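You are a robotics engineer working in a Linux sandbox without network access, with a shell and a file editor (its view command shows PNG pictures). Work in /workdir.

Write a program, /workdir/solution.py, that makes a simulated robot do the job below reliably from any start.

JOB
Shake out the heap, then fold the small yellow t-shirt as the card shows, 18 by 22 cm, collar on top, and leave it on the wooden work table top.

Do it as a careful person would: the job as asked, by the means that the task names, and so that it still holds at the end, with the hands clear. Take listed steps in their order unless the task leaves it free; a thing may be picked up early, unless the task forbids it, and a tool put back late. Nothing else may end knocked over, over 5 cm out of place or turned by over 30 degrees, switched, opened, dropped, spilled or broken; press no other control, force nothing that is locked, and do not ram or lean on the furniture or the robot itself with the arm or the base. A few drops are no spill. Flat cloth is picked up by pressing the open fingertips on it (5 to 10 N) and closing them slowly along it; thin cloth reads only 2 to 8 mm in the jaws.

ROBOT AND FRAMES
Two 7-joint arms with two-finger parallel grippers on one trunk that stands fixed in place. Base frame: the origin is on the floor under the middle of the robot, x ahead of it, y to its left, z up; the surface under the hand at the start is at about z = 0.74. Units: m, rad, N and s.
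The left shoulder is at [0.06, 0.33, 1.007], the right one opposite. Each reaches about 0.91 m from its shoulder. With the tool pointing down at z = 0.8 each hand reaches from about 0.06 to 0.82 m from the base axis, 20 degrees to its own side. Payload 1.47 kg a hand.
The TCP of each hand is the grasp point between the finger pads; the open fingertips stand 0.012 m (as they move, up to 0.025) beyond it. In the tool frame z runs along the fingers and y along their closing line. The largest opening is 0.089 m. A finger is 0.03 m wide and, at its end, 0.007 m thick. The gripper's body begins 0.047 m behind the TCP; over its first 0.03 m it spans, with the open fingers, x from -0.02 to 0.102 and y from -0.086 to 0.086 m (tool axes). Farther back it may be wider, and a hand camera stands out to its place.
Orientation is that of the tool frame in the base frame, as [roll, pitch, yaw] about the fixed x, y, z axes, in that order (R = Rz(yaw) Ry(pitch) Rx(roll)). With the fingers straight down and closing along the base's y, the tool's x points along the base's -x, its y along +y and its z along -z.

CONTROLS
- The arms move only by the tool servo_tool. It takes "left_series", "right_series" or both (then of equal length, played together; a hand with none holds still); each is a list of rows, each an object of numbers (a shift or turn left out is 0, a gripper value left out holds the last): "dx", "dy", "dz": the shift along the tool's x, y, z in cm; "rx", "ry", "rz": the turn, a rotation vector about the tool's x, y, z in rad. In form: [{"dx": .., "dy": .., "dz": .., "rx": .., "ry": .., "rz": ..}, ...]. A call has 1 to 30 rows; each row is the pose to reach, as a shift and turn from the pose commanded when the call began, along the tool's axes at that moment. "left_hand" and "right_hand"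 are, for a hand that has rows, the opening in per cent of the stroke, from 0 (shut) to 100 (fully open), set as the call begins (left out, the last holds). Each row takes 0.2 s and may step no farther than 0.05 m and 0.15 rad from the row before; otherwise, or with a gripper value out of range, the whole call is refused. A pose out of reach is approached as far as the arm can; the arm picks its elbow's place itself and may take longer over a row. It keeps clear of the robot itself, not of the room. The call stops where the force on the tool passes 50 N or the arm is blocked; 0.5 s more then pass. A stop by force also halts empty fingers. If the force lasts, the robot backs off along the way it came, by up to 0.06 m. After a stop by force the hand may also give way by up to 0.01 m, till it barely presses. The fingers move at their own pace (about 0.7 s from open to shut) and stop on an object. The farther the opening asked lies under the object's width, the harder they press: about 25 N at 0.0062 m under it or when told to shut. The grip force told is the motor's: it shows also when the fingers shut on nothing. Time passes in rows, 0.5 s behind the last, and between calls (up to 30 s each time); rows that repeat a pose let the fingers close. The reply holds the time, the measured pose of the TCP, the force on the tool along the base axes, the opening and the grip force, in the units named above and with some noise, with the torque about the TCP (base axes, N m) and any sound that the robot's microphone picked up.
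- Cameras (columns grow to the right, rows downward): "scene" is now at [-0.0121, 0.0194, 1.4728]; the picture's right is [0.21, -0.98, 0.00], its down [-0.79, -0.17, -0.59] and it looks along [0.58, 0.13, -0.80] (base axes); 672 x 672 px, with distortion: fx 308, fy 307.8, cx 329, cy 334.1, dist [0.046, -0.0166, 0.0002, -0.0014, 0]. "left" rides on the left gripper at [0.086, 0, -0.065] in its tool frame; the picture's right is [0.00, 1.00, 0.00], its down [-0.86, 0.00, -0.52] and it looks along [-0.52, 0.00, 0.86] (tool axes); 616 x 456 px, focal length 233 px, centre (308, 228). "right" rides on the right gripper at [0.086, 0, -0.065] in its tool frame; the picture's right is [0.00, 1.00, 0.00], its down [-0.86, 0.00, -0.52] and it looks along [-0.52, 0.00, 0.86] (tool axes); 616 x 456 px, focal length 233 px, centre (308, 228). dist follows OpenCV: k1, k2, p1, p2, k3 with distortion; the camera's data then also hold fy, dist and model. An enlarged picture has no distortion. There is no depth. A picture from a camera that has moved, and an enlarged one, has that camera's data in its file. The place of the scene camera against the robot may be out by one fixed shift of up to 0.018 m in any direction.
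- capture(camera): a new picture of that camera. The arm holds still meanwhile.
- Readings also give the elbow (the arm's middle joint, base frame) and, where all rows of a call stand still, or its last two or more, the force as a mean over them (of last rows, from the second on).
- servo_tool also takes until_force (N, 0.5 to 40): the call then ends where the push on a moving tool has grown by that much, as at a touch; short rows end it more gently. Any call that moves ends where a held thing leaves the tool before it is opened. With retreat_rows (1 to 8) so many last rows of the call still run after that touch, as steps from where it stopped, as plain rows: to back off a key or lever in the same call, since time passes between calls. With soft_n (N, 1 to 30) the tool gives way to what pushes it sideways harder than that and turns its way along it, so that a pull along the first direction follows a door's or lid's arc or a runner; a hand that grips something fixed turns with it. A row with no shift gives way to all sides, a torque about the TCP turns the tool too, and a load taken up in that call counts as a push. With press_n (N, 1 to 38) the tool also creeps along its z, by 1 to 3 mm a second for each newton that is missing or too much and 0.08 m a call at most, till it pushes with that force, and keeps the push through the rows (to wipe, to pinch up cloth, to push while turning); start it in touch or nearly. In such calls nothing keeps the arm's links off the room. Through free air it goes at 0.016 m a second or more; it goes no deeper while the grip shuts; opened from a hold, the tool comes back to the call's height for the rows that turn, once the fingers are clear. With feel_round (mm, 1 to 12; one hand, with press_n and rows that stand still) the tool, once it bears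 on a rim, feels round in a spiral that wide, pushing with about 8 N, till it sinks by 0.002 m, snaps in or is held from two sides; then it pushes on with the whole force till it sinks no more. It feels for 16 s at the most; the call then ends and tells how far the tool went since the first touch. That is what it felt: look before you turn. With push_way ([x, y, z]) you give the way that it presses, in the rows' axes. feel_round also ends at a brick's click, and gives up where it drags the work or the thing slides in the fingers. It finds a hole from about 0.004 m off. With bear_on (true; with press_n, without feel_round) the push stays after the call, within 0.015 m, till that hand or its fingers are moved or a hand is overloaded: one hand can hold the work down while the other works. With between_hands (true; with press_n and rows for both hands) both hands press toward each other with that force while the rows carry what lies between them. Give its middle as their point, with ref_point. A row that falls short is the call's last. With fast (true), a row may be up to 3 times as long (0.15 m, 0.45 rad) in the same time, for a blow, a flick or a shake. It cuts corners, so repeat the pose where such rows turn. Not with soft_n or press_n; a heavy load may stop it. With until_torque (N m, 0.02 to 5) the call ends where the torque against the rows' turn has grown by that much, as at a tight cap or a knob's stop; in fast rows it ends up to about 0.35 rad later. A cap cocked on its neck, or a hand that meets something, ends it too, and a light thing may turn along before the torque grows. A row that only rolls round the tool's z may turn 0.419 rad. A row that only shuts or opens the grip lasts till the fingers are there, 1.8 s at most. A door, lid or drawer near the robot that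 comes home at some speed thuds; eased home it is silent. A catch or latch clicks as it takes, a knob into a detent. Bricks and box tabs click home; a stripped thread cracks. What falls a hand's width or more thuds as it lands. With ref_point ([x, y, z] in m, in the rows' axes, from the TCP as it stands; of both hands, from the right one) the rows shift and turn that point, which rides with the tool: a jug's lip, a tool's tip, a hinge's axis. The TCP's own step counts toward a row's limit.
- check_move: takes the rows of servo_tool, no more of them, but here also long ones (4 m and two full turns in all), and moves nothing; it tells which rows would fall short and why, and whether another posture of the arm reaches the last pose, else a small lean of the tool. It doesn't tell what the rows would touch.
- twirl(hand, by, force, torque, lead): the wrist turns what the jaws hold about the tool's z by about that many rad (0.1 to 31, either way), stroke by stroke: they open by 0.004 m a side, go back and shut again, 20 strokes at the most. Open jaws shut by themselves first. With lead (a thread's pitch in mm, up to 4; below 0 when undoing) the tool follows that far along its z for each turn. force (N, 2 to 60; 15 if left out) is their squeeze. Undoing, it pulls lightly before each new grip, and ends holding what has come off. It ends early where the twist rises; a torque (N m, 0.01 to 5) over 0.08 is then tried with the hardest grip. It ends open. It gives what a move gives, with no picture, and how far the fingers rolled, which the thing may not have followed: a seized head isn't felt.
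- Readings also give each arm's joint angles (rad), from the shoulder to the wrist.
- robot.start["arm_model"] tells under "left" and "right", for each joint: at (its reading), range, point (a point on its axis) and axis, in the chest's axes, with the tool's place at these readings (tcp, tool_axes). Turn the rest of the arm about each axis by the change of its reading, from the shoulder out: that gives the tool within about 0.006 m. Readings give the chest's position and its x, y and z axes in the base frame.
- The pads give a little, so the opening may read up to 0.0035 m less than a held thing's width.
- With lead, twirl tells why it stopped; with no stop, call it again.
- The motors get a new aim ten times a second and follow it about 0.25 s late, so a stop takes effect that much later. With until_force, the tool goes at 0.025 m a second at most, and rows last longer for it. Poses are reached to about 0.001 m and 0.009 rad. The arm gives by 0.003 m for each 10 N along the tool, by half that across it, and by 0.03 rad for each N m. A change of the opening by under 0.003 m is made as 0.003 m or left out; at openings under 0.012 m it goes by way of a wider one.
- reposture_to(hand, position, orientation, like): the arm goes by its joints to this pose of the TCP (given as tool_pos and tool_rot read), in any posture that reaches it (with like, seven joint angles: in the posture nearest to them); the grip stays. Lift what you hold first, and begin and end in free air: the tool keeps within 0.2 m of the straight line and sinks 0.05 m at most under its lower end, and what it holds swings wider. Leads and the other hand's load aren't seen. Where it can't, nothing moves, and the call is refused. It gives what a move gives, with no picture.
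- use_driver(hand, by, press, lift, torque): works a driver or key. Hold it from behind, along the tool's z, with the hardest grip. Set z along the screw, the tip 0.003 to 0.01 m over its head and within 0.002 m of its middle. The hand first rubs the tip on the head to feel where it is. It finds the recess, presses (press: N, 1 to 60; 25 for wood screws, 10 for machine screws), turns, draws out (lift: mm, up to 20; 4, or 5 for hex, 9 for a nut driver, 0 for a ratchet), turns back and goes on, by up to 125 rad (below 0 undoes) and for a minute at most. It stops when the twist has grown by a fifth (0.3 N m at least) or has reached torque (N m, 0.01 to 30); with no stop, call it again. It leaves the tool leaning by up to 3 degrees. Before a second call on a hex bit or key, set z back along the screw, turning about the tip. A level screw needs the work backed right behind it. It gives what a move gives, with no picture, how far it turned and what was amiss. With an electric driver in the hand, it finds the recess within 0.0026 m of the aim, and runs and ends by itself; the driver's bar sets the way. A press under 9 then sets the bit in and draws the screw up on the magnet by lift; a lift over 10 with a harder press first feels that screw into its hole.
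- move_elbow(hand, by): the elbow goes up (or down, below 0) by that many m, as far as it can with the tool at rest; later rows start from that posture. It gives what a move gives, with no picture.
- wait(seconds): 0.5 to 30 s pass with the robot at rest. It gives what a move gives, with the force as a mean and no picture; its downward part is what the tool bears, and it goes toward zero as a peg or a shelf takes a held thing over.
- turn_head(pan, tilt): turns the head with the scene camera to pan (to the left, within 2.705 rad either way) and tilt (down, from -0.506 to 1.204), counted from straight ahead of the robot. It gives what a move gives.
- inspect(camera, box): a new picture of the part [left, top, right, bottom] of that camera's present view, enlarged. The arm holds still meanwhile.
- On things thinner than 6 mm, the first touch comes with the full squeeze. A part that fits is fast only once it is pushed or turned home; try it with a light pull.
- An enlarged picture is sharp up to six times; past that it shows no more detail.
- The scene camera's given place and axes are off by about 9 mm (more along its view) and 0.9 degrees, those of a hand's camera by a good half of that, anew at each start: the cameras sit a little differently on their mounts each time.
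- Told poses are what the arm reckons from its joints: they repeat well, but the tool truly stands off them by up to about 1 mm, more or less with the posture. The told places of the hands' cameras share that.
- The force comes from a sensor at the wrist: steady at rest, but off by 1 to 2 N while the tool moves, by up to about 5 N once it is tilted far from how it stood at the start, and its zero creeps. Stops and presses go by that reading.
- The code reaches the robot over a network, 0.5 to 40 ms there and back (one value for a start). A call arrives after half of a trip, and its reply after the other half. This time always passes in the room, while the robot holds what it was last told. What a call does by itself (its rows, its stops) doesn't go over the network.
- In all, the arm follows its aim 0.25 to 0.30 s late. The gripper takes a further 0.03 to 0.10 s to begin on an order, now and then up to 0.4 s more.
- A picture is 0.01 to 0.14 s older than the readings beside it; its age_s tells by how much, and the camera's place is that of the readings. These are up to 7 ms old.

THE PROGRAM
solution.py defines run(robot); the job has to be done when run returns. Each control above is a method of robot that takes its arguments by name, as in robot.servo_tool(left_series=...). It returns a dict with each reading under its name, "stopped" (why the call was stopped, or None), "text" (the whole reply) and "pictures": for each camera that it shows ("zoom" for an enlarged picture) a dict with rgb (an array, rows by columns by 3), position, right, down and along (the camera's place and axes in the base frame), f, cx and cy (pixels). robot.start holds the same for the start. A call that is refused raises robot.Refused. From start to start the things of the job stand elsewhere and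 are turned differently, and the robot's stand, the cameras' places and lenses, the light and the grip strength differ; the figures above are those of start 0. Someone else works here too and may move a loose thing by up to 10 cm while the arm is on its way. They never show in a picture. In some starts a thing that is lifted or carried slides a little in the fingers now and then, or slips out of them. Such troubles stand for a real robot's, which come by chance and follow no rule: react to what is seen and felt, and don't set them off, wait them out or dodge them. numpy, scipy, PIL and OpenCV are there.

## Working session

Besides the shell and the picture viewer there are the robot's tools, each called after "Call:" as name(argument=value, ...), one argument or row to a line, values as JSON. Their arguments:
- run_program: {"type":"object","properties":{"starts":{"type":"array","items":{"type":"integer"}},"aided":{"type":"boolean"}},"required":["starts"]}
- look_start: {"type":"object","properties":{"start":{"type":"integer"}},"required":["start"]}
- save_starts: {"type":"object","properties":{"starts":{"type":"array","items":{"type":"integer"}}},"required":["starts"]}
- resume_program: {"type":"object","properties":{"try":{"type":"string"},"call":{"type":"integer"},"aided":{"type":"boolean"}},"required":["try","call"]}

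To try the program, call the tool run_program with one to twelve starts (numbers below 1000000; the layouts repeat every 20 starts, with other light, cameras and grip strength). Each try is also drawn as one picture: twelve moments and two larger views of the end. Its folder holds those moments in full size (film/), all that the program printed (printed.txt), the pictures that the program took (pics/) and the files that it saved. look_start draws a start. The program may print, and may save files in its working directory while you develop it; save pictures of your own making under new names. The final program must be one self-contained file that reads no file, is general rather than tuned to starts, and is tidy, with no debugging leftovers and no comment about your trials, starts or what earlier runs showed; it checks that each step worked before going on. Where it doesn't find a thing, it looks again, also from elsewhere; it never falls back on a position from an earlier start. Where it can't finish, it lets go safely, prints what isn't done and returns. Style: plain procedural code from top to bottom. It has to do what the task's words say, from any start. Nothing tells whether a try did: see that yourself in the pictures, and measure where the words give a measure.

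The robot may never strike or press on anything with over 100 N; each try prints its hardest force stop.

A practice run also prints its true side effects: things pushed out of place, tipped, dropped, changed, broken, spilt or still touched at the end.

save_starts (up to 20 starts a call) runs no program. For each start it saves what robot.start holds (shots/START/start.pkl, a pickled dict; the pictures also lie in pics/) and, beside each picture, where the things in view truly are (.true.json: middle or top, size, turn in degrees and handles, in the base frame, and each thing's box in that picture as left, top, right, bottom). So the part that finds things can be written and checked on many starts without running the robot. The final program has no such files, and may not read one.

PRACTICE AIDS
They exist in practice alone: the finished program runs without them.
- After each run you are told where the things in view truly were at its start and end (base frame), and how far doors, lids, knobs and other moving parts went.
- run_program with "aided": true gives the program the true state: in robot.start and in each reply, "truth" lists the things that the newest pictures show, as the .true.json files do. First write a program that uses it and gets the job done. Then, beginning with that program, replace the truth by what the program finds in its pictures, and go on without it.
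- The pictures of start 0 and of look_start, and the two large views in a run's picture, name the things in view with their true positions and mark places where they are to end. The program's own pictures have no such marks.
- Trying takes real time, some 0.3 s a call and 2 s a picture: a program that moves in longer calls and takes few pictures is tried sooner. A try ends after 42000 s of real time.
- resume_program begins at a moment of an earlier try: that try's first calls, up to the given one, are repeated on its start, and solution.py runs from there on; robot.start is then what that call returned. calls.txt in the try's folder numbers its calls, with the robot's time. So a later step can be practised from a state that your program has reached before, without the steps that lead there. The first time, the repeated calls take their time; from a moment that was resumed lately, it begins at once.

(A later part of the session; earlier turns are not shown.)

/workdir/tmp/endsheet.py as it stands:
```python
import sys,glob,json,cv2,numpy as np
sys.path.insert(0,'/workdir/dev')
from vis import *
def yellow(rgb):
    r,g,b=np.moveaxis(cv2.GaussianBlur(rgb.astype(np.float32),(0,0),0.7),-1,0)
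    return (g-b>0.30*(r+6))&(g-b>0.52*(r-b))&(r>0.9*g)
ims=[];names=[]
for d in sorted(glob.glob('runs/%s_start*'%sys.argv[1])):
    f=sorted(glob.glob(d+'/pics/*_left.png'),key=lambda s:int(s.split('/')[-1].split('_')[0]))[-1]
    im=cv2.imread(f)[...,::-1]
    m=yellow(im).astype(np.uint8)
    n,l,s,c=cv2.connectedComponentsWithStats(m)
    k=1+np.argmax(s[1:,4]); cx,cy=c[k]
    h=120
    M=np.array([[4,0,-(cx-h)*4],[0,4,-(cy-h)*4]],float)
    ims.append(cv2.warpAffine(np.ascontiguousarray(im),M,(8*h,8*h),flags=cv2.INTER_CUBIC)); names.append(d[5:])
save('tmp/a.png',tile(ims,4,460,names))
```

View /workdir/tmp/a.png

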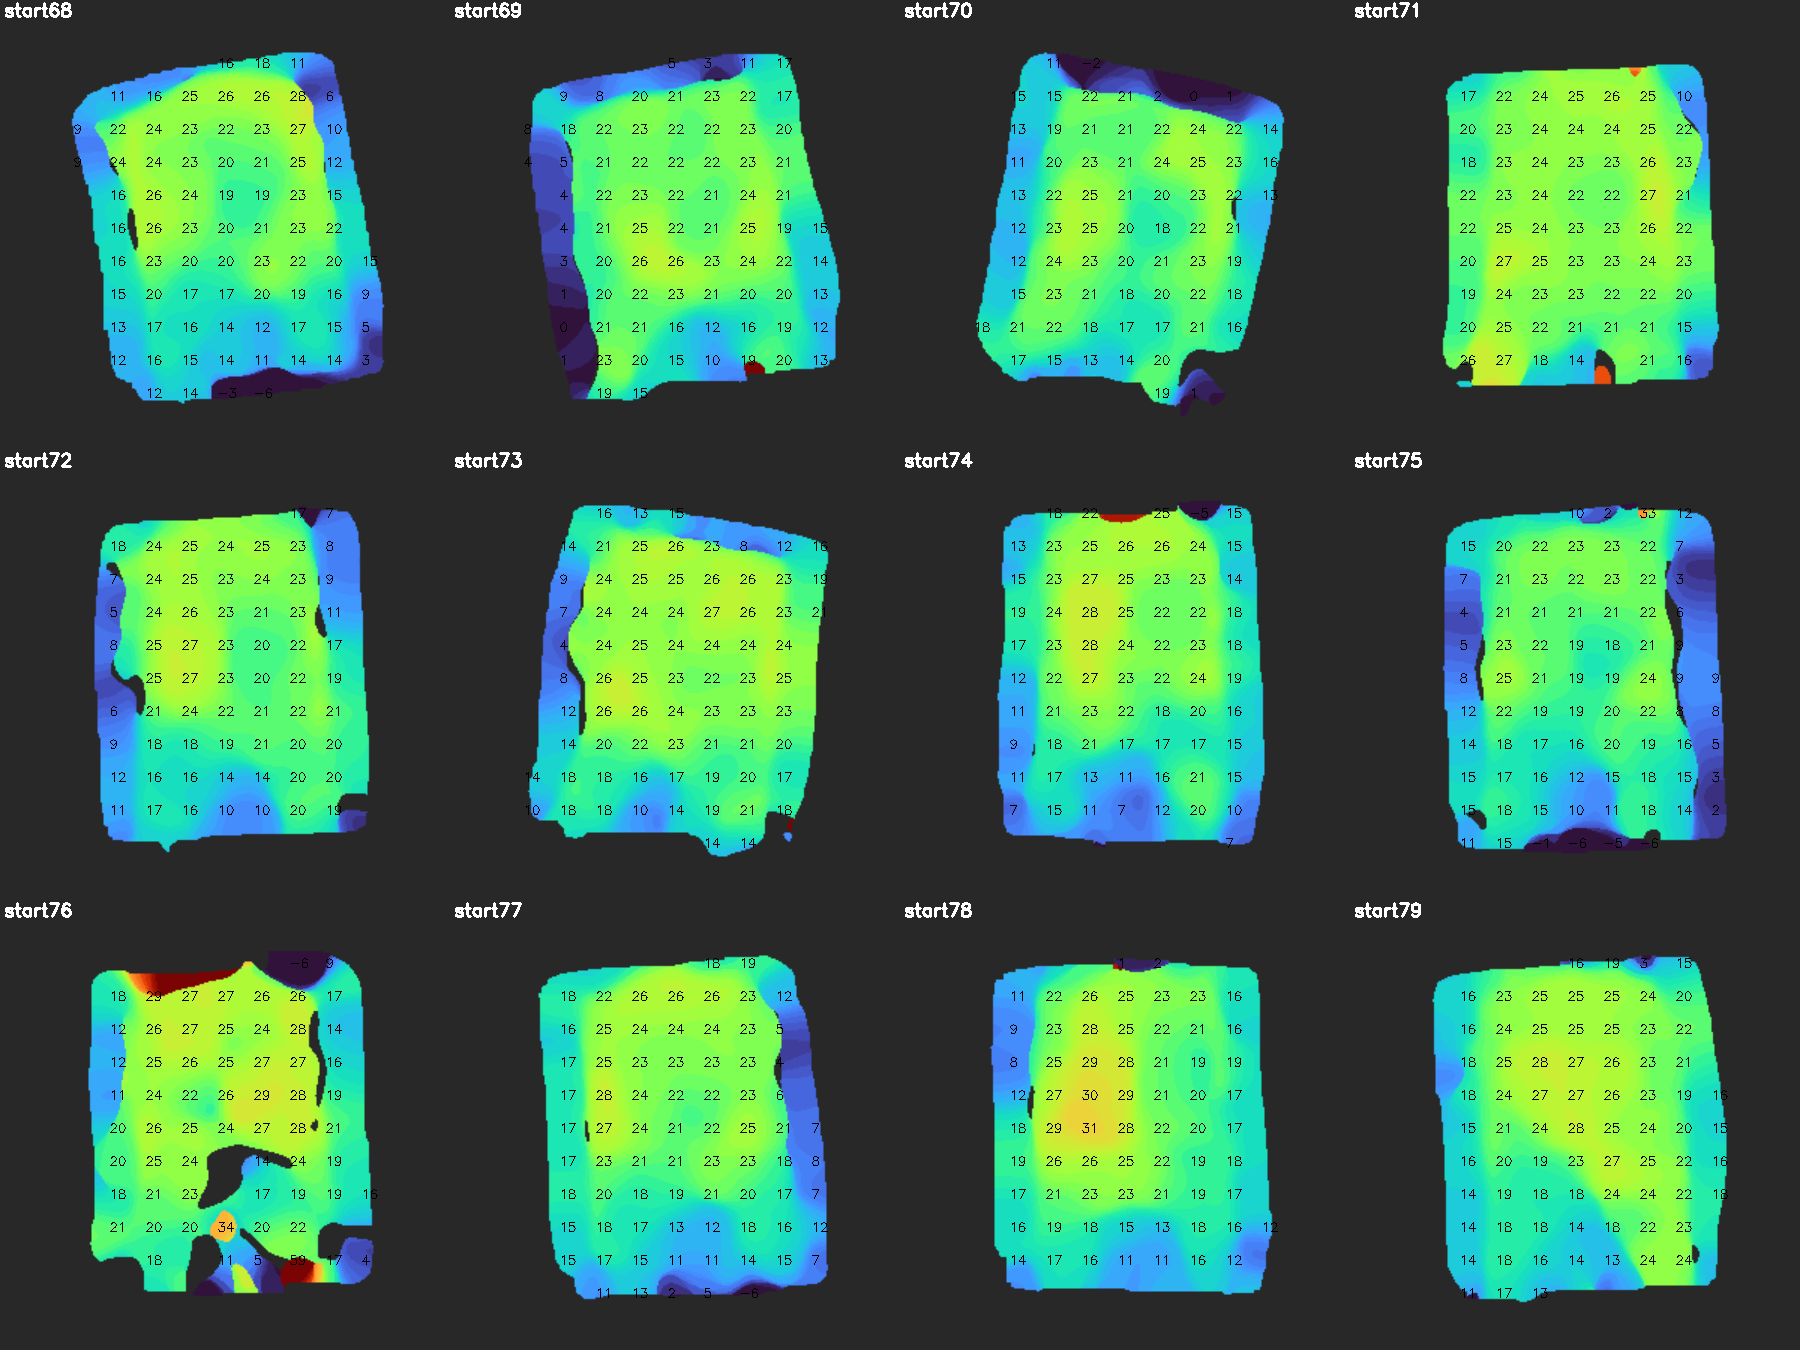

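Call:
run_program(
  starts=[80,81,82,83,84,85,86,87,88,95,98,99],
  aided=false,
)

```text
start 80: the program ran to its end; ended at 318 s after 179 calls; force stops 0; side effects: none; picture: runs/025_start80/film.png
truly, at the start (base frame, m): wooden work table top top [0.805, -0.105, 0.74], turned -90.0 degrees; small yellow t-shirt middle [0.579, 0.152, 0.774], its own corners (two of the hem, then the upper outer ends) [[0.648, 0.152, 0.742], [0.591, 0.152, 0.741], [0.55, 0.246, 0.741], [0.638, 0.07, 0.745]], the middle of its top edge [0.488, 0.157, 0.741], 21% lying open
truly, at the end (base frame, m): wooden work table top top [0.805, -0.105, 0.74], turned -90.0 degrees; small yellow t-shirt middle [0.639, 0.038, 0.751], its own corners (two of the hem, then the upper outer ends) [[0.544, -0.005, 0.749], [0.553, 0.021, 0.752], [0.606, -0.037, 0.751], [0.623, 0.082, 0.753]], the middle of its top edge [0.54, 0.029, 0.747], 25% lying open; lid middle [0.6, 0.61, 1.01], turned 90.0 degrees; water bottle middle [0.6, 0.61, 0.906], turned 90.0 degrees; fish oil capsule middle [0.32, 0.613, 0.81], turned 2.0 degrees; fish oil capsule middle [0.32, 0.633, 0.81], turned 2.0 degrees; pill dish middle [0.32, 0.63, 0.81], turned 0.0 degrees; fish oil capsule middle [0.32, 0.653, 0.81], turned 2.0 degrees; evening pill organizer tuesday lid middle [0.396, 0.775, 0.826], turned to -0.0 degrees (shut 0.0, open 110.0)
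truly, parts that move: evening pill organizer tuesday lid turns from 0 (shut) to 110 (open) degrees: -0 at the start, -0 to -0 on the way, -0 at the end
Unpatted, the folded shirt measures 18.5 by 21.0 cm.
Patted, the folded shirt measures 18.7 by 22.1 cm.
The shirt is folded.

start 81: the program ran to its end; ended at 336 s after 188 calls; force stops 0; side effects: none; picture: runs/025_start81/film.png
truly, at the start (base frame, m): wooden work table top top [0.805, -0.105, 0.74], turned -90.0 degrees; small yellow t-shirt middle [0.591, 0.158, 0.774], its own corners (two of the hem, then the upper outer ends) [[0.522, 0.158, 0.742], [0.579, 0.158, 0.741], [0.62, 0.064, 0.741], [0.532, 0.24, 0.745]], the middle of its top edge [0.682, 0.153, 0.741], 20% lying open; lid middle [0.6, 0.61, 1.01], turned 90.0 degrees; water bottle middle [0.6, 0.61, 0.906], turned 90.0 degrees
truly, at the end (base frame, m): wooden work table top top [0.805, -0.105, 0.74], turned -90.0 degrees; small yellow t-shirt middle [0.623, 0.012, 0.751], its own corners (two of the hem, then the upper outer ends) [[0.523, -0.031, 0.748], [0.533, 0.006, 0.751], [0.592, -0.059, 0.749], [0.607, 0.061, 0.753]], the middle of its top edge [0.509, 0.007, 0.744], 26% lying open; lid middle [0.6, 0.61, 1.01], turned 90.0 degrees; water bottle middle [0.6, 0.61, 0.906], turned 90.0 degrees; fish oil capsule middle [0.32, 0.613, 0.81], turned 2.0 degrees; fish oil capsule middle [0.32, 0.633, 0.81], turned 2.0 degrees; pill dish middle [0.32, 0.63, 0.81], turned 0.0 degrees; fish oil capsule middle [0.32, 0.653, 0.81], turned 2.0 degrees; evening pill organizer tuesday lid middle [0.396, 0.775, 0.826], turned to -0.0 degrees (shut 0.0, open 110.0); evening pill organizer monday lid middle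 [0.431, 0.775, 0.826], turned to -0.0 degrees (shut 0.0, open 110.0); evening pill organizer wednesday lid middle [0.36, 0.775, 0.826], turned to -0.0 degrees (shut 0.0, open 110.0)
truly, parts that move: evening pill organizer tuesday lid turns from 0 (shut) to 110 (open) degrees: -0 at the start, -0 to -0 on the way, -0 at the end; evening pill organizer monday lid turns from 0 (shut) to 110 (open) degrees: -0 at the start, -0 to -0 on the way, -0 at the end; evening pill organizer wednesday lid turns from 0 (shut) to 110 (open) degrees: -0 at the start, -0 to -0 on the way, -0 at the end
Unpatted, the folded shirt measures 18.3 by 22.5 cm.
Patted, the folded shirt measures 18.5 by 22.4 cm.
The shirt is folded.

start 82: the program ran to its end; ended at 310 s after 179 calls; force stops 0; side effects: none; picture: runs/025_start82/film.png
truly, at the start (base frame, m): wooden work table top top [0.805, -0.105, 0.74], turned -90.0 degrees; small yellow t-shirt middle [0.591, 0.158, 0.774], its own corners (two of the hem, then the upper outer ends) [[0.522, 0.158, 0.742], [0.579, 0.158, 0.741], [0.62, 0.064, 0.741], [0.532, 0.24, 0.745]], the middle of its top edge [0.682, 0.153, 0.741], 20% lying open
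truly, at the end (base frame, m): wooden work table top top [0.805, -0.105, 0.74], turned -90.0 degrees; small yellow t-shirt middle [0.628, -0.017, 0.751], its own corners (two of the hem, then the upper outer ends) [[0.535, -0.014, 0.746], [0.53, 0.018, 0.752], [0.612, -0.069, 0.751], [0.597, 0.022, 0.755]], the middle of its top edge [0.533, 0.007, 0.753], 26% lying open; lid middle [0.6, 0.61, 1.01], turned 90.0 degrees; water bottle middle [0.6, 0.61, 0.906], turned 90.0 degrees; fish oil capsule middle [0.32, 0.613, 0.81], turned 2.0 degrees; fish oil capsule middle [0.32, 0.633, 0.81], turned 2.0 degrees; pill dish middle [0.32, 0.63, 0.81], turned 0.0 degrees; fish oil capsule middle [0.32, 0.653, 0.81], turned 2.0 degrees; evening pill organizer tuesday lid middle [0.396, 0.775, 0.826], turned to -0.0 degrees (shut 0.0, open 110.0); evening pill organizer monday lid middle [0.431, 0.775, 0.826], turned to -0.0 degrees (shut 0.0, open 110.0)
truly, parts that move: evening pill organizer tuesday lid turns from 0 (shut) to 110 (open) degrees: -0 at the start, -0 to -0 on the way, -0 at the end; evening pill organizer monday lid turns from 0 (shut) to 110 (open) degrees: -0 at the start, -0 to -0 on the way, -0 at the end; evening pill organizer wednesday lid turns from 0 (shut) to 110 (open) degrees: -0 at the start, -0 to -0 on the way, -0 at the end
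Unpatted, the folded shirt measures 18.2 by 21.5 cm.
Patted, the folded shirt measures 18.6 by 21.9 cm.
The shirt is folded.

start 83: the program ran to its end; ended at 322 s after 182 calls; force stops 0; side effects: none; picture: runs/025_start83/film.png
truly, at the start (base frame, m): wooden work table top top [0.805, -0.105, 0.74], turned -90.0 degrees; small yellow t-shirt middle [0.579, 0.152, 0.774], its own corners (two of the hem, then the upper outer ends) [[0.648, 0.152, 0.742], [0.591, 0.152, 0.741], [0.55, 0.246, 0.741], [0.638, 0.07, 0.745]], the middle of its top edge [0.488, 0.157, 0.741], 21% lying open; lid middle [0.6, 0.61, 1.01], turned 90.0 degrees; water bottle middle [0.6, 0.61, 0.906], turned 90.0 degrees
truly, at the end (base frame, m): wooden work table top top [0.805, -0.105, 0.74], turned -90.0 degrees; small yellow t-shirt middle [0.632, -0.001, 0.751], its own corners (two of the hem, then the upper outer ends) [[0.521, -0.011, 0.745], [0.528, 0.019, 0.753], [0.603, -0.067, 0.75], [0.628, 0.046, 0.753]], the middle of its top edge [0.539, 0.02, 0.754], 26% lying open; lid middle [0.6, 0.61, 1.01], turned 90.0 degrees; water bottle middle [0.6, 0.61, 0.906], turned 90.0 degrees; fish oil capsule middle [0.32, 0.613, 0.81], turned 2.0 degrees; fish oil capsule middle [0.32, 0.633, 0.81], turned 2.0 degrees; pill dish middle [0.32, 0.63, 0.81], turned 0.0 degrees; fish oil capsule middle [0.32, 0.653, 0.81], turned 2.0 degrees; evening pill organizer tuesday lid middle [0.396, 0.775, 0.826], turned to -0.0 degrees (shut 0.0, open 110.0); evening pill organizer monday lid middle [0.431, 0.775, 0.826], turned to -0.0 degrees (shut 0.0, open 110.0)
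truly, parts that move: evening pill organizer tuesday lid turns from 0 (shut) to 110 (open) degrees: -0 at the start, -0 to -0 on the way, -0 at the end; evening pill organizer monday lid turns from 0 (shut) to 110 (open) degrees: -0 at the start, -0 to -0 on the way, -0 at the end; evening pill organizer wednesday lid turns from 0 (shut) to 110 (open) degrees: -0 at the start, -0 to -0 on the way, -0 at the end
Unpatted, the folded shirt measures 18.3 by 21.6 cm.
Patted, the folded shirt measures 19.0 by 22.4 cm.
The shirt is folded.

start 84: the program ran to its end; ended at 235 s after 137 calls; force stops 0; side effects: none; picture: runs/025_start84/film.png
truly, at the start (base frame, m): wooden work table top top [0.805, -0.105, 0.74], turned -90.0 degrees; small yellow t-shirt middle [0.579, 0.152, 0.774], its own corners (two of the hem, then the upper outer ends) [[0.648, 0.152, 0.742], [0.591, 0.152, 0.741], [0.55, 0.246, 0.741], [0.638, 0.07, 0.745]], the middle of its top edge [0.488, 0.157, 0.741], 21% lying open
truly, at the end (base frame, m): wooden work table top top [0.805, -0.105, 0.74], turned -90.0 degrees; small yellow t-shirt middle [0.629, -0.001, 0.751], its own corners (two of the hem, then the upper outer ends) [[0.531, -0.05, 0.75], [0.527, -0.002, 0.753], [0.607, -0.084, 0.749], [0.617, 0.031, 0.757]], the middle of its top edge [0.536, 0.005, 0.751], 25% lying open; lid middle [0.6, 0.61, 1.01], turned 90.0 degrees; water bottle middle [0.6, 0.61, 0.906], turned 90.0 degrees; fish oil capsule middle [0.32, 0.613, 0.81], turned 2.0 degrees; fish oil capsule middle [0.32, 0.633, 0.81], turned 2.0 degrees; pill dish middle [0.32, 0.63, 0.81], turned 0.0 degrees; fish oil capsule middle [0.32, 0.653, 0.81], turned 2.0 degrees
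truly, parts that move: evening pill organizer tuesday lid turns from 0 (shut) to 110 (open) degrees: -0 at the start, -0 to -0 on the way, -0 at the end; evening pill organizer monday lid turns from 0 (shut) to 110 (open) degrees: -0 at the start, -0 to -0 on the way, -0 at the end; evening pill organizer wednesday lid turns from 0 (shut) to 110 (open) degrees: -0 at the start, -0 to -0 on the way, -0 at the end
Unpatted, the folded shirt measures 18.3 by 21.5 cm.
Patted, the folded shirt measures 18.3 by 22.2 cm.
The shirt is folded.

start 85: the program ran to its end; ended at 323 s after 187 calls; force stops 0; side effects: none; picture: runs/025_start85/film.png
truly, at the start (base frame, m): wooden work table top top [0.805, -0.105, 0.74], turned -90.0 degrees; small yellow t-shirt middle [0.591, 0.158, 0.774], its own corners (two of the hem, then the upper outer ends) [[0.522, 0.158, 0.742], [0.579, 0.158, 0.741], [0.62, 0.064, 0.741], [0.532, 0.24, 0.745]], the middle of its top edge [0.682, 0.153, 0.741], 20% lying open
truly, at the end (base frame, m): wooden work table top top [0.805, -0.105, 0.74], turned -90.0 degrees; small yellow t-shirt middle [0.632, 0.028, 0.752], its own corners (two of the hem, then the upper outer ends) [[0.525, 0.003, 0.748], [0.531, 0.035, 0.752], [0.609, -0.04, 0.75], [0.61, 0.08, 0.753]], the middle of its top edge [0.535, 0.016, 0.752], 25% lying open; lid middle [0.6, 0.61, 1.01], turned 90.0 degrees; water bottle middle [0.6, 0.61, 0.906], turned 90.0 degrees; fish oil capsule middle [0.32, 0.613, 0.81], turned 2.0 degrees; fish oil capsule middle [0.32, 0.633, 0.81], turned 2.0 degrees; pill dish middle [0.32, 0.63, 0.81], turned 0.0 degrees; fish oil capsule middle [0.32, 0.653, 0.81], turned 2.0 degrees
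truly, parts that move: evening pill organizer tuesday lid turns from 0 (shut) to 110 (open) degrees: -0 at the start, -0 to -0 on the way, -0 at the end; evening pill organizer monday lid turns from 0 (shut) to 110 (open) degrees: -0 at the start, -0 to -0 on the way, -0 at the end; evening pill organizer wednesday lid turns from 0 (shut) to 110 (open) degrees: -0 at the start, -0 to -0 on the way, -0 at the end
Unpatted, the folded shirt measures 17.7 by 21.5 cm.
Patted, the folded shirt measures 18.9 by 22.0 cm.
The shirt is folded.

start 86: the program ran to its end; ended at 325 s after 182 calls; force stops 0; side effects: none; picture: runs/025_start86/film.png
truly, at the start (base frame, m): wooden work table top top [0.805, -0.105, 0.74], turned -90.0 degrees; small yellow t-shirt middle [0.591, 0.158, 0.774], its own corners (two of the hem, then the upper outer ends) [[0.522, 0.158, 0.742], [0.579, 0.158, 0.741], [0.62, 0.064, 0.741], [0.532, 0.24, 0.745]], the middle of its top edge [0.682, 0.153, 0.741], 20% lying open
truly, at the end (base frame, m): wooden work table top top [0.805, -0.105, 0.74], turned -90.0 degrees; small yellow t-shirt middle [0.628, -0.026, 0.751], its own corners (two of the hem, then the upper outer ends) [[0.521, -0.035, 0.751], [0.54, 0.006, 0.756], [0.588, -0.097, 0.749], [0.615, 0.023, 0.753]], the middle of its top edge [0.532, -0.012, 0.75], 25% lying open; lid middle [0.6, 0.61, 1.01], turned 90.0 degrees; water bottle middle [0.6, 0.61, 0.906], turned 90.0 degrees; fish oil capsule middle [0.32, 0.613, 0.81], turned 2.0 degrees; fish oil capsule middle [0.32, 0.633, 0.81], turned 2.0 degrees; pill dish middle [0.32, 0.63, 0.81], turned 0.0 degrees; fish oil capsule middle [0.32, 0.653, 0.81], turned 2.0 degrees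; evening pill organizer tuesday lid middle [0.396, 0.775, 0.826], turned to -0.0 degrees (shut 0.0, open 110.0)
truly, parts that move: evening pill organizer tuesday lid turns from 0 (shut) to 110 (open) degrees: -0 at the start, -0 to -0 on the way, -0 at the end; evening pill organizer monday lid turns from 0 (shut) to 110 (open) degrees: -0 at the start, -0 to -0 on the way, -0 at the end; evening pill organizer wednesday lid turns from 0 (shut) to 110 (open) degrees: -0 at the start, -0 to -0 on the way, -0 at the end
Unpatted, the folded shirt measures 17.8 by 21.5 cm.
Patted, the folded shirt measures 17.9 by 21.7 cm.
The shirt is folded.

start 87: the program ran to its end; ended at 240 s after 138 calls; force stops 0; side effects: none; picture: runs/025_start87/film.png
truly, at the start (base frame, m): wooden work table top top [0.805, -0.105, 0.74], turned -90.0 degrees; small yellow t-shirt middle [0.579, 0.152, 0.774], its own corners (two of the hem, then the upper outer ends) [[0.648, 0.152, 0.742], [0.591, 0.152, 0.741], [0.55, 0.246, 0.741], [0.638, 0.07, 0.745]], the middle of its top edge [0.488, 0.157, 0.741], 21% lying open
truly, at the end (base frame, m): wooden work table top top [0.805, -0.105, 0.74], turned -90.0 degrees; small yellow t-shirt middle [0.617, -0.015, 0.751], its own corners (two of the hem, then the upper outer ends) [[0.517, -0.052, 0.75], [0.51, -0.01, 0.752], [0.585, -0.092, 0.749], [0.607, 0.03, 0.754]], the middle of its top edge [0.523, -0.002, 0.751], 25% lying open; lid middle [0.6, 0.61, 1.01], turned 90.0 degrees; water bottle middle [0.6, 0.61, 0.906], turned 90.0 degrees; fish oil capsule middle [0.32, 0.613, 0.81], turned 2.0 degrees; fish oil capsule middle [0.32, 0.633, 0.81], turned 2.0 degrees; pill dish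 middle [0.32, 0.63, 0.81], turned 0.0 degrees; fish oil capsule middle [0.32, 0.653, 0.81], turned 2.0 degrees; evening pill organizer tuesday lid middle [0.396, 0.775, 0.826], turned to -0.0 degrees (shut 0.0, open 110.0); evening pill organizer monday lid middle [0.431, 0.775, 0.826], turned to -0.0 degrees (shut 0.0, open 110.0)
truly, parts that move: evening pill organizer tuesday lid turns from 0 (shut) to 110 (open) degrees: -0 at the start, -0 to -0 on the way, -0 at the end; evening pill organizer monday lid turns from 0 (shut) to 110 (open) degrees: -0 at the start, -0 to -0 on the way, -0 at the end; evening pill organizer wednesday lid turns from 0 (shut) to 110 (open) degrees: -0 at the start, -0 to -0 on the way, -0 at the end
Unpatted, the folded shirt measures 17.9 by 20.7 cm.
Patted, the folded shirt measures 17.9 by 21.0 cm.
The shirt is folded.

start 88: the program ran to its end; ended at 265 s after 153 calls; force stops 0; side effects: none; picture: runs/025_start88/film.png
truly, at the start (base frame, m): wooden work table top top [0.805, -0.105, 0.74], turned -90.0 degrees; small yellow t-shirt middle [0.591, 0.158, 0.774], its own corners (two of the hem, then the upper outer ends) [[0.522, 0.158, 0.742], [0.579, 0.158, 0.741], [0.62, 0.064, 0.741], [0.532, 0.24, 0.745]], the middle of its top edge [0.682, 0.153, 0.741], 20% lying open
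truly, at the end (base frame, m): wooden work table top top [0.805, -0.105, 0.74], turned -90.0 degrees; small yellow t-shirt middle [0.628, -0.006, 0.752], its own corners (two of the hem, then the upper outer ends) [[0.519, -0.025, 0.753], [0.519, 0.002, 0.753], [0.591, -0.008, 0.746], [0.622, 0.017, 0.753]], the middle of its top edge [0.537, 0.008, 0.751], 25% lying open; lid middle [0.6, 0.61, 1.01], turned 90.0 degrees; water bottle middle [0.6, 0.61, 0.906], turned 90.0 degrees; fish oil capsule middle [0.32, 0.613, 0.81], turned 2.0 degrees; fish oil capsule middle [0.32, 0.633, 0.81], turned 2.0 degrees; pill dish middle [0.32, 0.63, 0.81], turned 0.0 degrees; fish oil capsule middle [0.32, 0.653, 0.81], turned 2.0 degrees; evening pill organizer tuesday lid middle [0.396, 0.775, 0.826], turned to -0.0 degrees (shut 0.0, open 110.0); evening pill organizer monday lid middle [0.431, 0.775, 0.826], turned to -0.0 degrees (shut 0.0, open 110.0); evening pill organizer wednesday lid middle [0.36, 0.775, 0.826], turned to -0.0 degrees (shut 0.0, open 110.0)
truly, parts that move: evening pill organizer tuesday lid turns from 0 (shut) to 110 (open) degrees: -0 at the start, -0 to -0 on the way, -0 at the end; evening pill organizer monday lid turns from 0 (shut) to 110 (open) degrees: -0 at the start, -0 to -0 on the way, -0 at the end; evening pill organizer wednesday lid turns from 0 (shut) to 110 (open) degrees: -0 at the start, -0 to -0 on the way, -0 at the end
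Unpatted, the folded shirt measures 17.2 by 21.0 cm.
Patted, the folded shirt measures 17.9 by 21.8 cm.
The shirt is folded.

start 95: the program ran to its end; ended at 320 s after 178 calls; force stops 0; side effects: none; picture: runs/025_start95/film.png
truly, at the start (base frame, m): wooden work table top top [0.805, -0.105, 0.74], turned -90.0 degrees; small yellow t-shirt middle [0.579, 0.152, 0.774], its own corners (two of the hem, then the upper outer ends) [[0.648, 0.152, 0.742], [0.591, 0.152, 0.741], [0.55, 0.246, 0.741], [0.638, 0.07, 0.745]], the middle of its top edge [0.488, 0.157, 0.741], 21% lying open
truly, at the end (base frame, m): wooden work table top top [0.805, -0.105, 0.74], turned -90.0 degrees; small yellow t-shirt middle [0.641, -0.003, 0.751], its own corners (two of the hem, then the upper outer ends) [[0.544, -0.023, 0.748], [0.546, 0.002, 0.751], [0.61, -0.075, 0.75], [0.628, 0.031, 0.759]], the middle of its top edge [0.533, -0.003, 0.748], 26% lying open; lid middle [0.6, 0.61, 1.01], turned 90.0 degrees; water bottle middle [0.6, 0.61, 0.906], turned 90.0 degrees; fish oil capsule middle [0.32, 0.613, 0.81], turned 2.0 degrees; fish oil capsule middle [0.32, 0.633, 0.81], turned 2.0 degrees; pill dish middle [0.32, 0.63, 0.81], turned 0.0 degrees; fish oil capsule middle [0.32, 0.653, 0.81], turned 2.0 degrees; evening pill organizer tuesday lid middle [0.396, 0.775, 0.826], turned to -0.0 degrees (shut 0.0, open 110.0); evening pill organizer monday lid middle [0.431, 0.775, 0.826], turned to -0.0 degrees (shut 0.0, open 110.0)
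truly, parts that move: evening pill organizer tuesday lid turns from 0 (shut) to 110 (open) degrees: -0 at the start, -0 to -0 on the way, -0 at the end; evening pill organizer monday lid turns from 0 (shut) to 110 (open) degrees: -0 at the start, -0 to -0 on the way, -0 at the end; evening pill organizer wednesday lid turns from 0 (shut) to 110 (open) degrees: -0 at the start, -0 to -0 on the way, -0 at the end
Unpatted, the folded shirt measures 18.5 by 21.3 cm.
Patted, the folded shirt measures 18.5 by 21.9 cm.
The shirt is folded.

start 98: the program ran to its end; ended at 435 s after 246 calls; force stops 0; side effects: none; picture: runs/025_start98/film.png
truly, at the start (base frame, m): wooden work table top top [0.805, -0.105, 0.74], turned -90.0 degrees; small yellow t-shirt middle [0.591, 0.158, 0.774], its own corners (two of the hem, then the upper outer ends) [[0.522, 0.158, 0.742], [0.579, 0.158, 0.741], [0.62, 0.064, 0.741], [0.532, 0.24, 0.745]], the middle of its top edge [0.682, 0.153, 0.741], 20% lying open
truly, at the end (base frame, m): wooden work table top top [0.805, -0.105, 0.74], turned -90.0 degrees; small yellow t-shirt middle [0.636, -0.032, 0.752], its own corners (two of the hem, then the upper outer ends) [[0.538, -0.043, 0.753], [0.538, -0.027, 0.754], [0.604, -0.024, 0.748], [0.632, -0.013, 0.76]], the middle of its top edge [0.535, -0.023, 0.757], 24% lying open; lid middle [0.6, 0.61, 1.01], turned 90.0 degrees; water bottle middle [0.6, 0.61, 0.906], turned 90.0 degrees; fish oil capsule middle [0.32, 0.613, 0.81], turned 2.0 degrees; fish oil capsule middle [0.32, 0.633, 0.81], turned 2.0 degrees; pill dish middle [0.32, 0.63, 0.81], turned 0.0 degrees; fish oil capsule middle [0.32, 0.653, 0.81], turned 2.0 degrees
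truly, parts that move: evening pill organizer tuesday lid turns from 0 (shut) to 110 (open) degrees: -0 at the start, -0 to -0 on the way, -0 at the end
Putting the shirt down again: a move was stopped: stopped in row 22 (left hand): the held thing left the tool; the commanded pose is now the measured one
Unpatted, the folded shirt measures 17.8 by 21.3 cm.
Patted, the folded shirt measures 18.6 by 21.8 cm.
The shirt is folded.

start 99: the program ran to its end; ended at 322 s after 197 calls; force stops 0; side effects: none; picture: runs/025_start99/film.png
truly, at the start (base frame, m): wooden work table top top [0.805, -0.105, 0.74], turned -90.0 degrees; small yellow t-shirt middle [0.591, 0.158, 0.774], its own corners (two of the hem, then the upper outer ends) [[0.522, 0.158, 0.742], [0.579, 0.158, 0.741], [0.62, 0.064, 0.741], [0.532, 0.24, 0.745]], the middle of its top edge [0.682, 0.153, 0.741], 20% lying open
truly, at the end (base frame, m): wooden work table top top [0.805, -0.105, 0.74], turned -90.0 degrees; small yellow t-shirt middle [0.63, 0.017, 0.752], its own corners (two of the hem, then the upper outer ends) [[0.523, -0.021, 0.752], [0.542, 0.012, 0.747], [0.595, -0.051, 0.75], [0.635, 0.038, 0.753]], the middle of its top edge [0.533, -0.007, 0.75], 24% lying open; lid middle [0.6, 0.61, 1.01], turned 90.0 degrees; water bottle middle [0.6, 0.61, 0.906], turned 90.0 degrees; fish oil capsule middle [0.32, 0.613, 0.81], turned 2.0 degrees; fish oil capsule middle [0.32, 0.633, 0.81], turned 2.0 degrees; pill dish middle [0.32, 0.63, 0.81], turned 0.0 degrees; fish oil capsule middle [0.32, 0.653, 0.81], turned 2.0 degrees; evening pill organizer tuesday lid middle [0.396, 0.775, 0.826], turned to -0.0 degrees (shut 0.0, open 110.0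)
truly, parts that move: evening pill organizer tuesday lid turns from 0 (shut) to 110 (open) degrees: -0 at the start, -0 to -0 on the way, -0 at the end; evening pill organizer monday lid turns from 0 (shut) to 110 (open) degrees: -0 at the start, -0 to -0 on the way, -0 at the end
Unpatted, the folded shirt measures 17.8 by 21.6 cm.
Patted, the folded shirt measures 18.1 by 21.7 cm.
The shirt is folded.
```

```bash
cd /workdir; cmp solution.py final_v1.py && echo same; cmp solution.py runs/025_start98/solution.py && echo same_as_run; python3 tmp/endsheet.py 025; cp tmp/a.png tmp/ends.png; python3 dev/bumps.py 025; cp tmp/a.png tmp/bumps.png; ls runs/025_start98/film; grep -n -i "stop" runs/025_start98/calls.txt | head
```

```text
same
same_as_run
start80 apart [-5.2  2.3] valid 0.96 top above table: p10 19 median 25 p98 32  (p98-median 7)
start81 apart [1.2 1.2] valid 0.99 top above table: p10 15 median 20 p98 27  (p98-median 7)
start82 apart [3.8 4.8] valid 0.99 top above table: p10 21 median 24 p98 31  (p98-median 7)
start83 apart [-3.3 -6.8] valid 0.97 top above table: p10 13 median 21 p98 27  (p98-median 6)
start84 apart [-0.8 -3.8] valid 0.97 top above table: p10 17 median 22 p98 28  (p98-median 6)
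start85 apart [-0. -0.] valid 0.90 top above table: p10 26 median 32 p98 46  (p98-median 14)
start86 apart [-4.2 -1.2] valid 0.98 top above table: p10 16 median 21 p98 24  (p98-median 3)
start87 apart [7.2 1.2] valid 0.91 top above table: p10 15 median 21 p98 27  (p98-median 6)
start88 apart [-0.8 -1.2] valid 0.98 top above table: p10 13 median 24 p98 30  (p98-median 6)
start95 apart [-2.8 -2.8] valid 1.00 top above table: p10 12 median 20 p98 25  (p98-median 5)
start98 apart [-1.2 -2.8] valid 0.98 top above table: p10 20 median 24 p98 29  (p98-median 5)
start99 apart [-1.2  3.3] valid 0.99 top above table: p10 17 median 25 p98 33  (p98-median 8)
00_0s.png
01_25s.png
02_47s.png
03_76s.png
04_100s.png
05_127s.png
06_156s.png
07_199s.png
08_238s.png
09_301s.png
10_355s.png
11_435s.png
```

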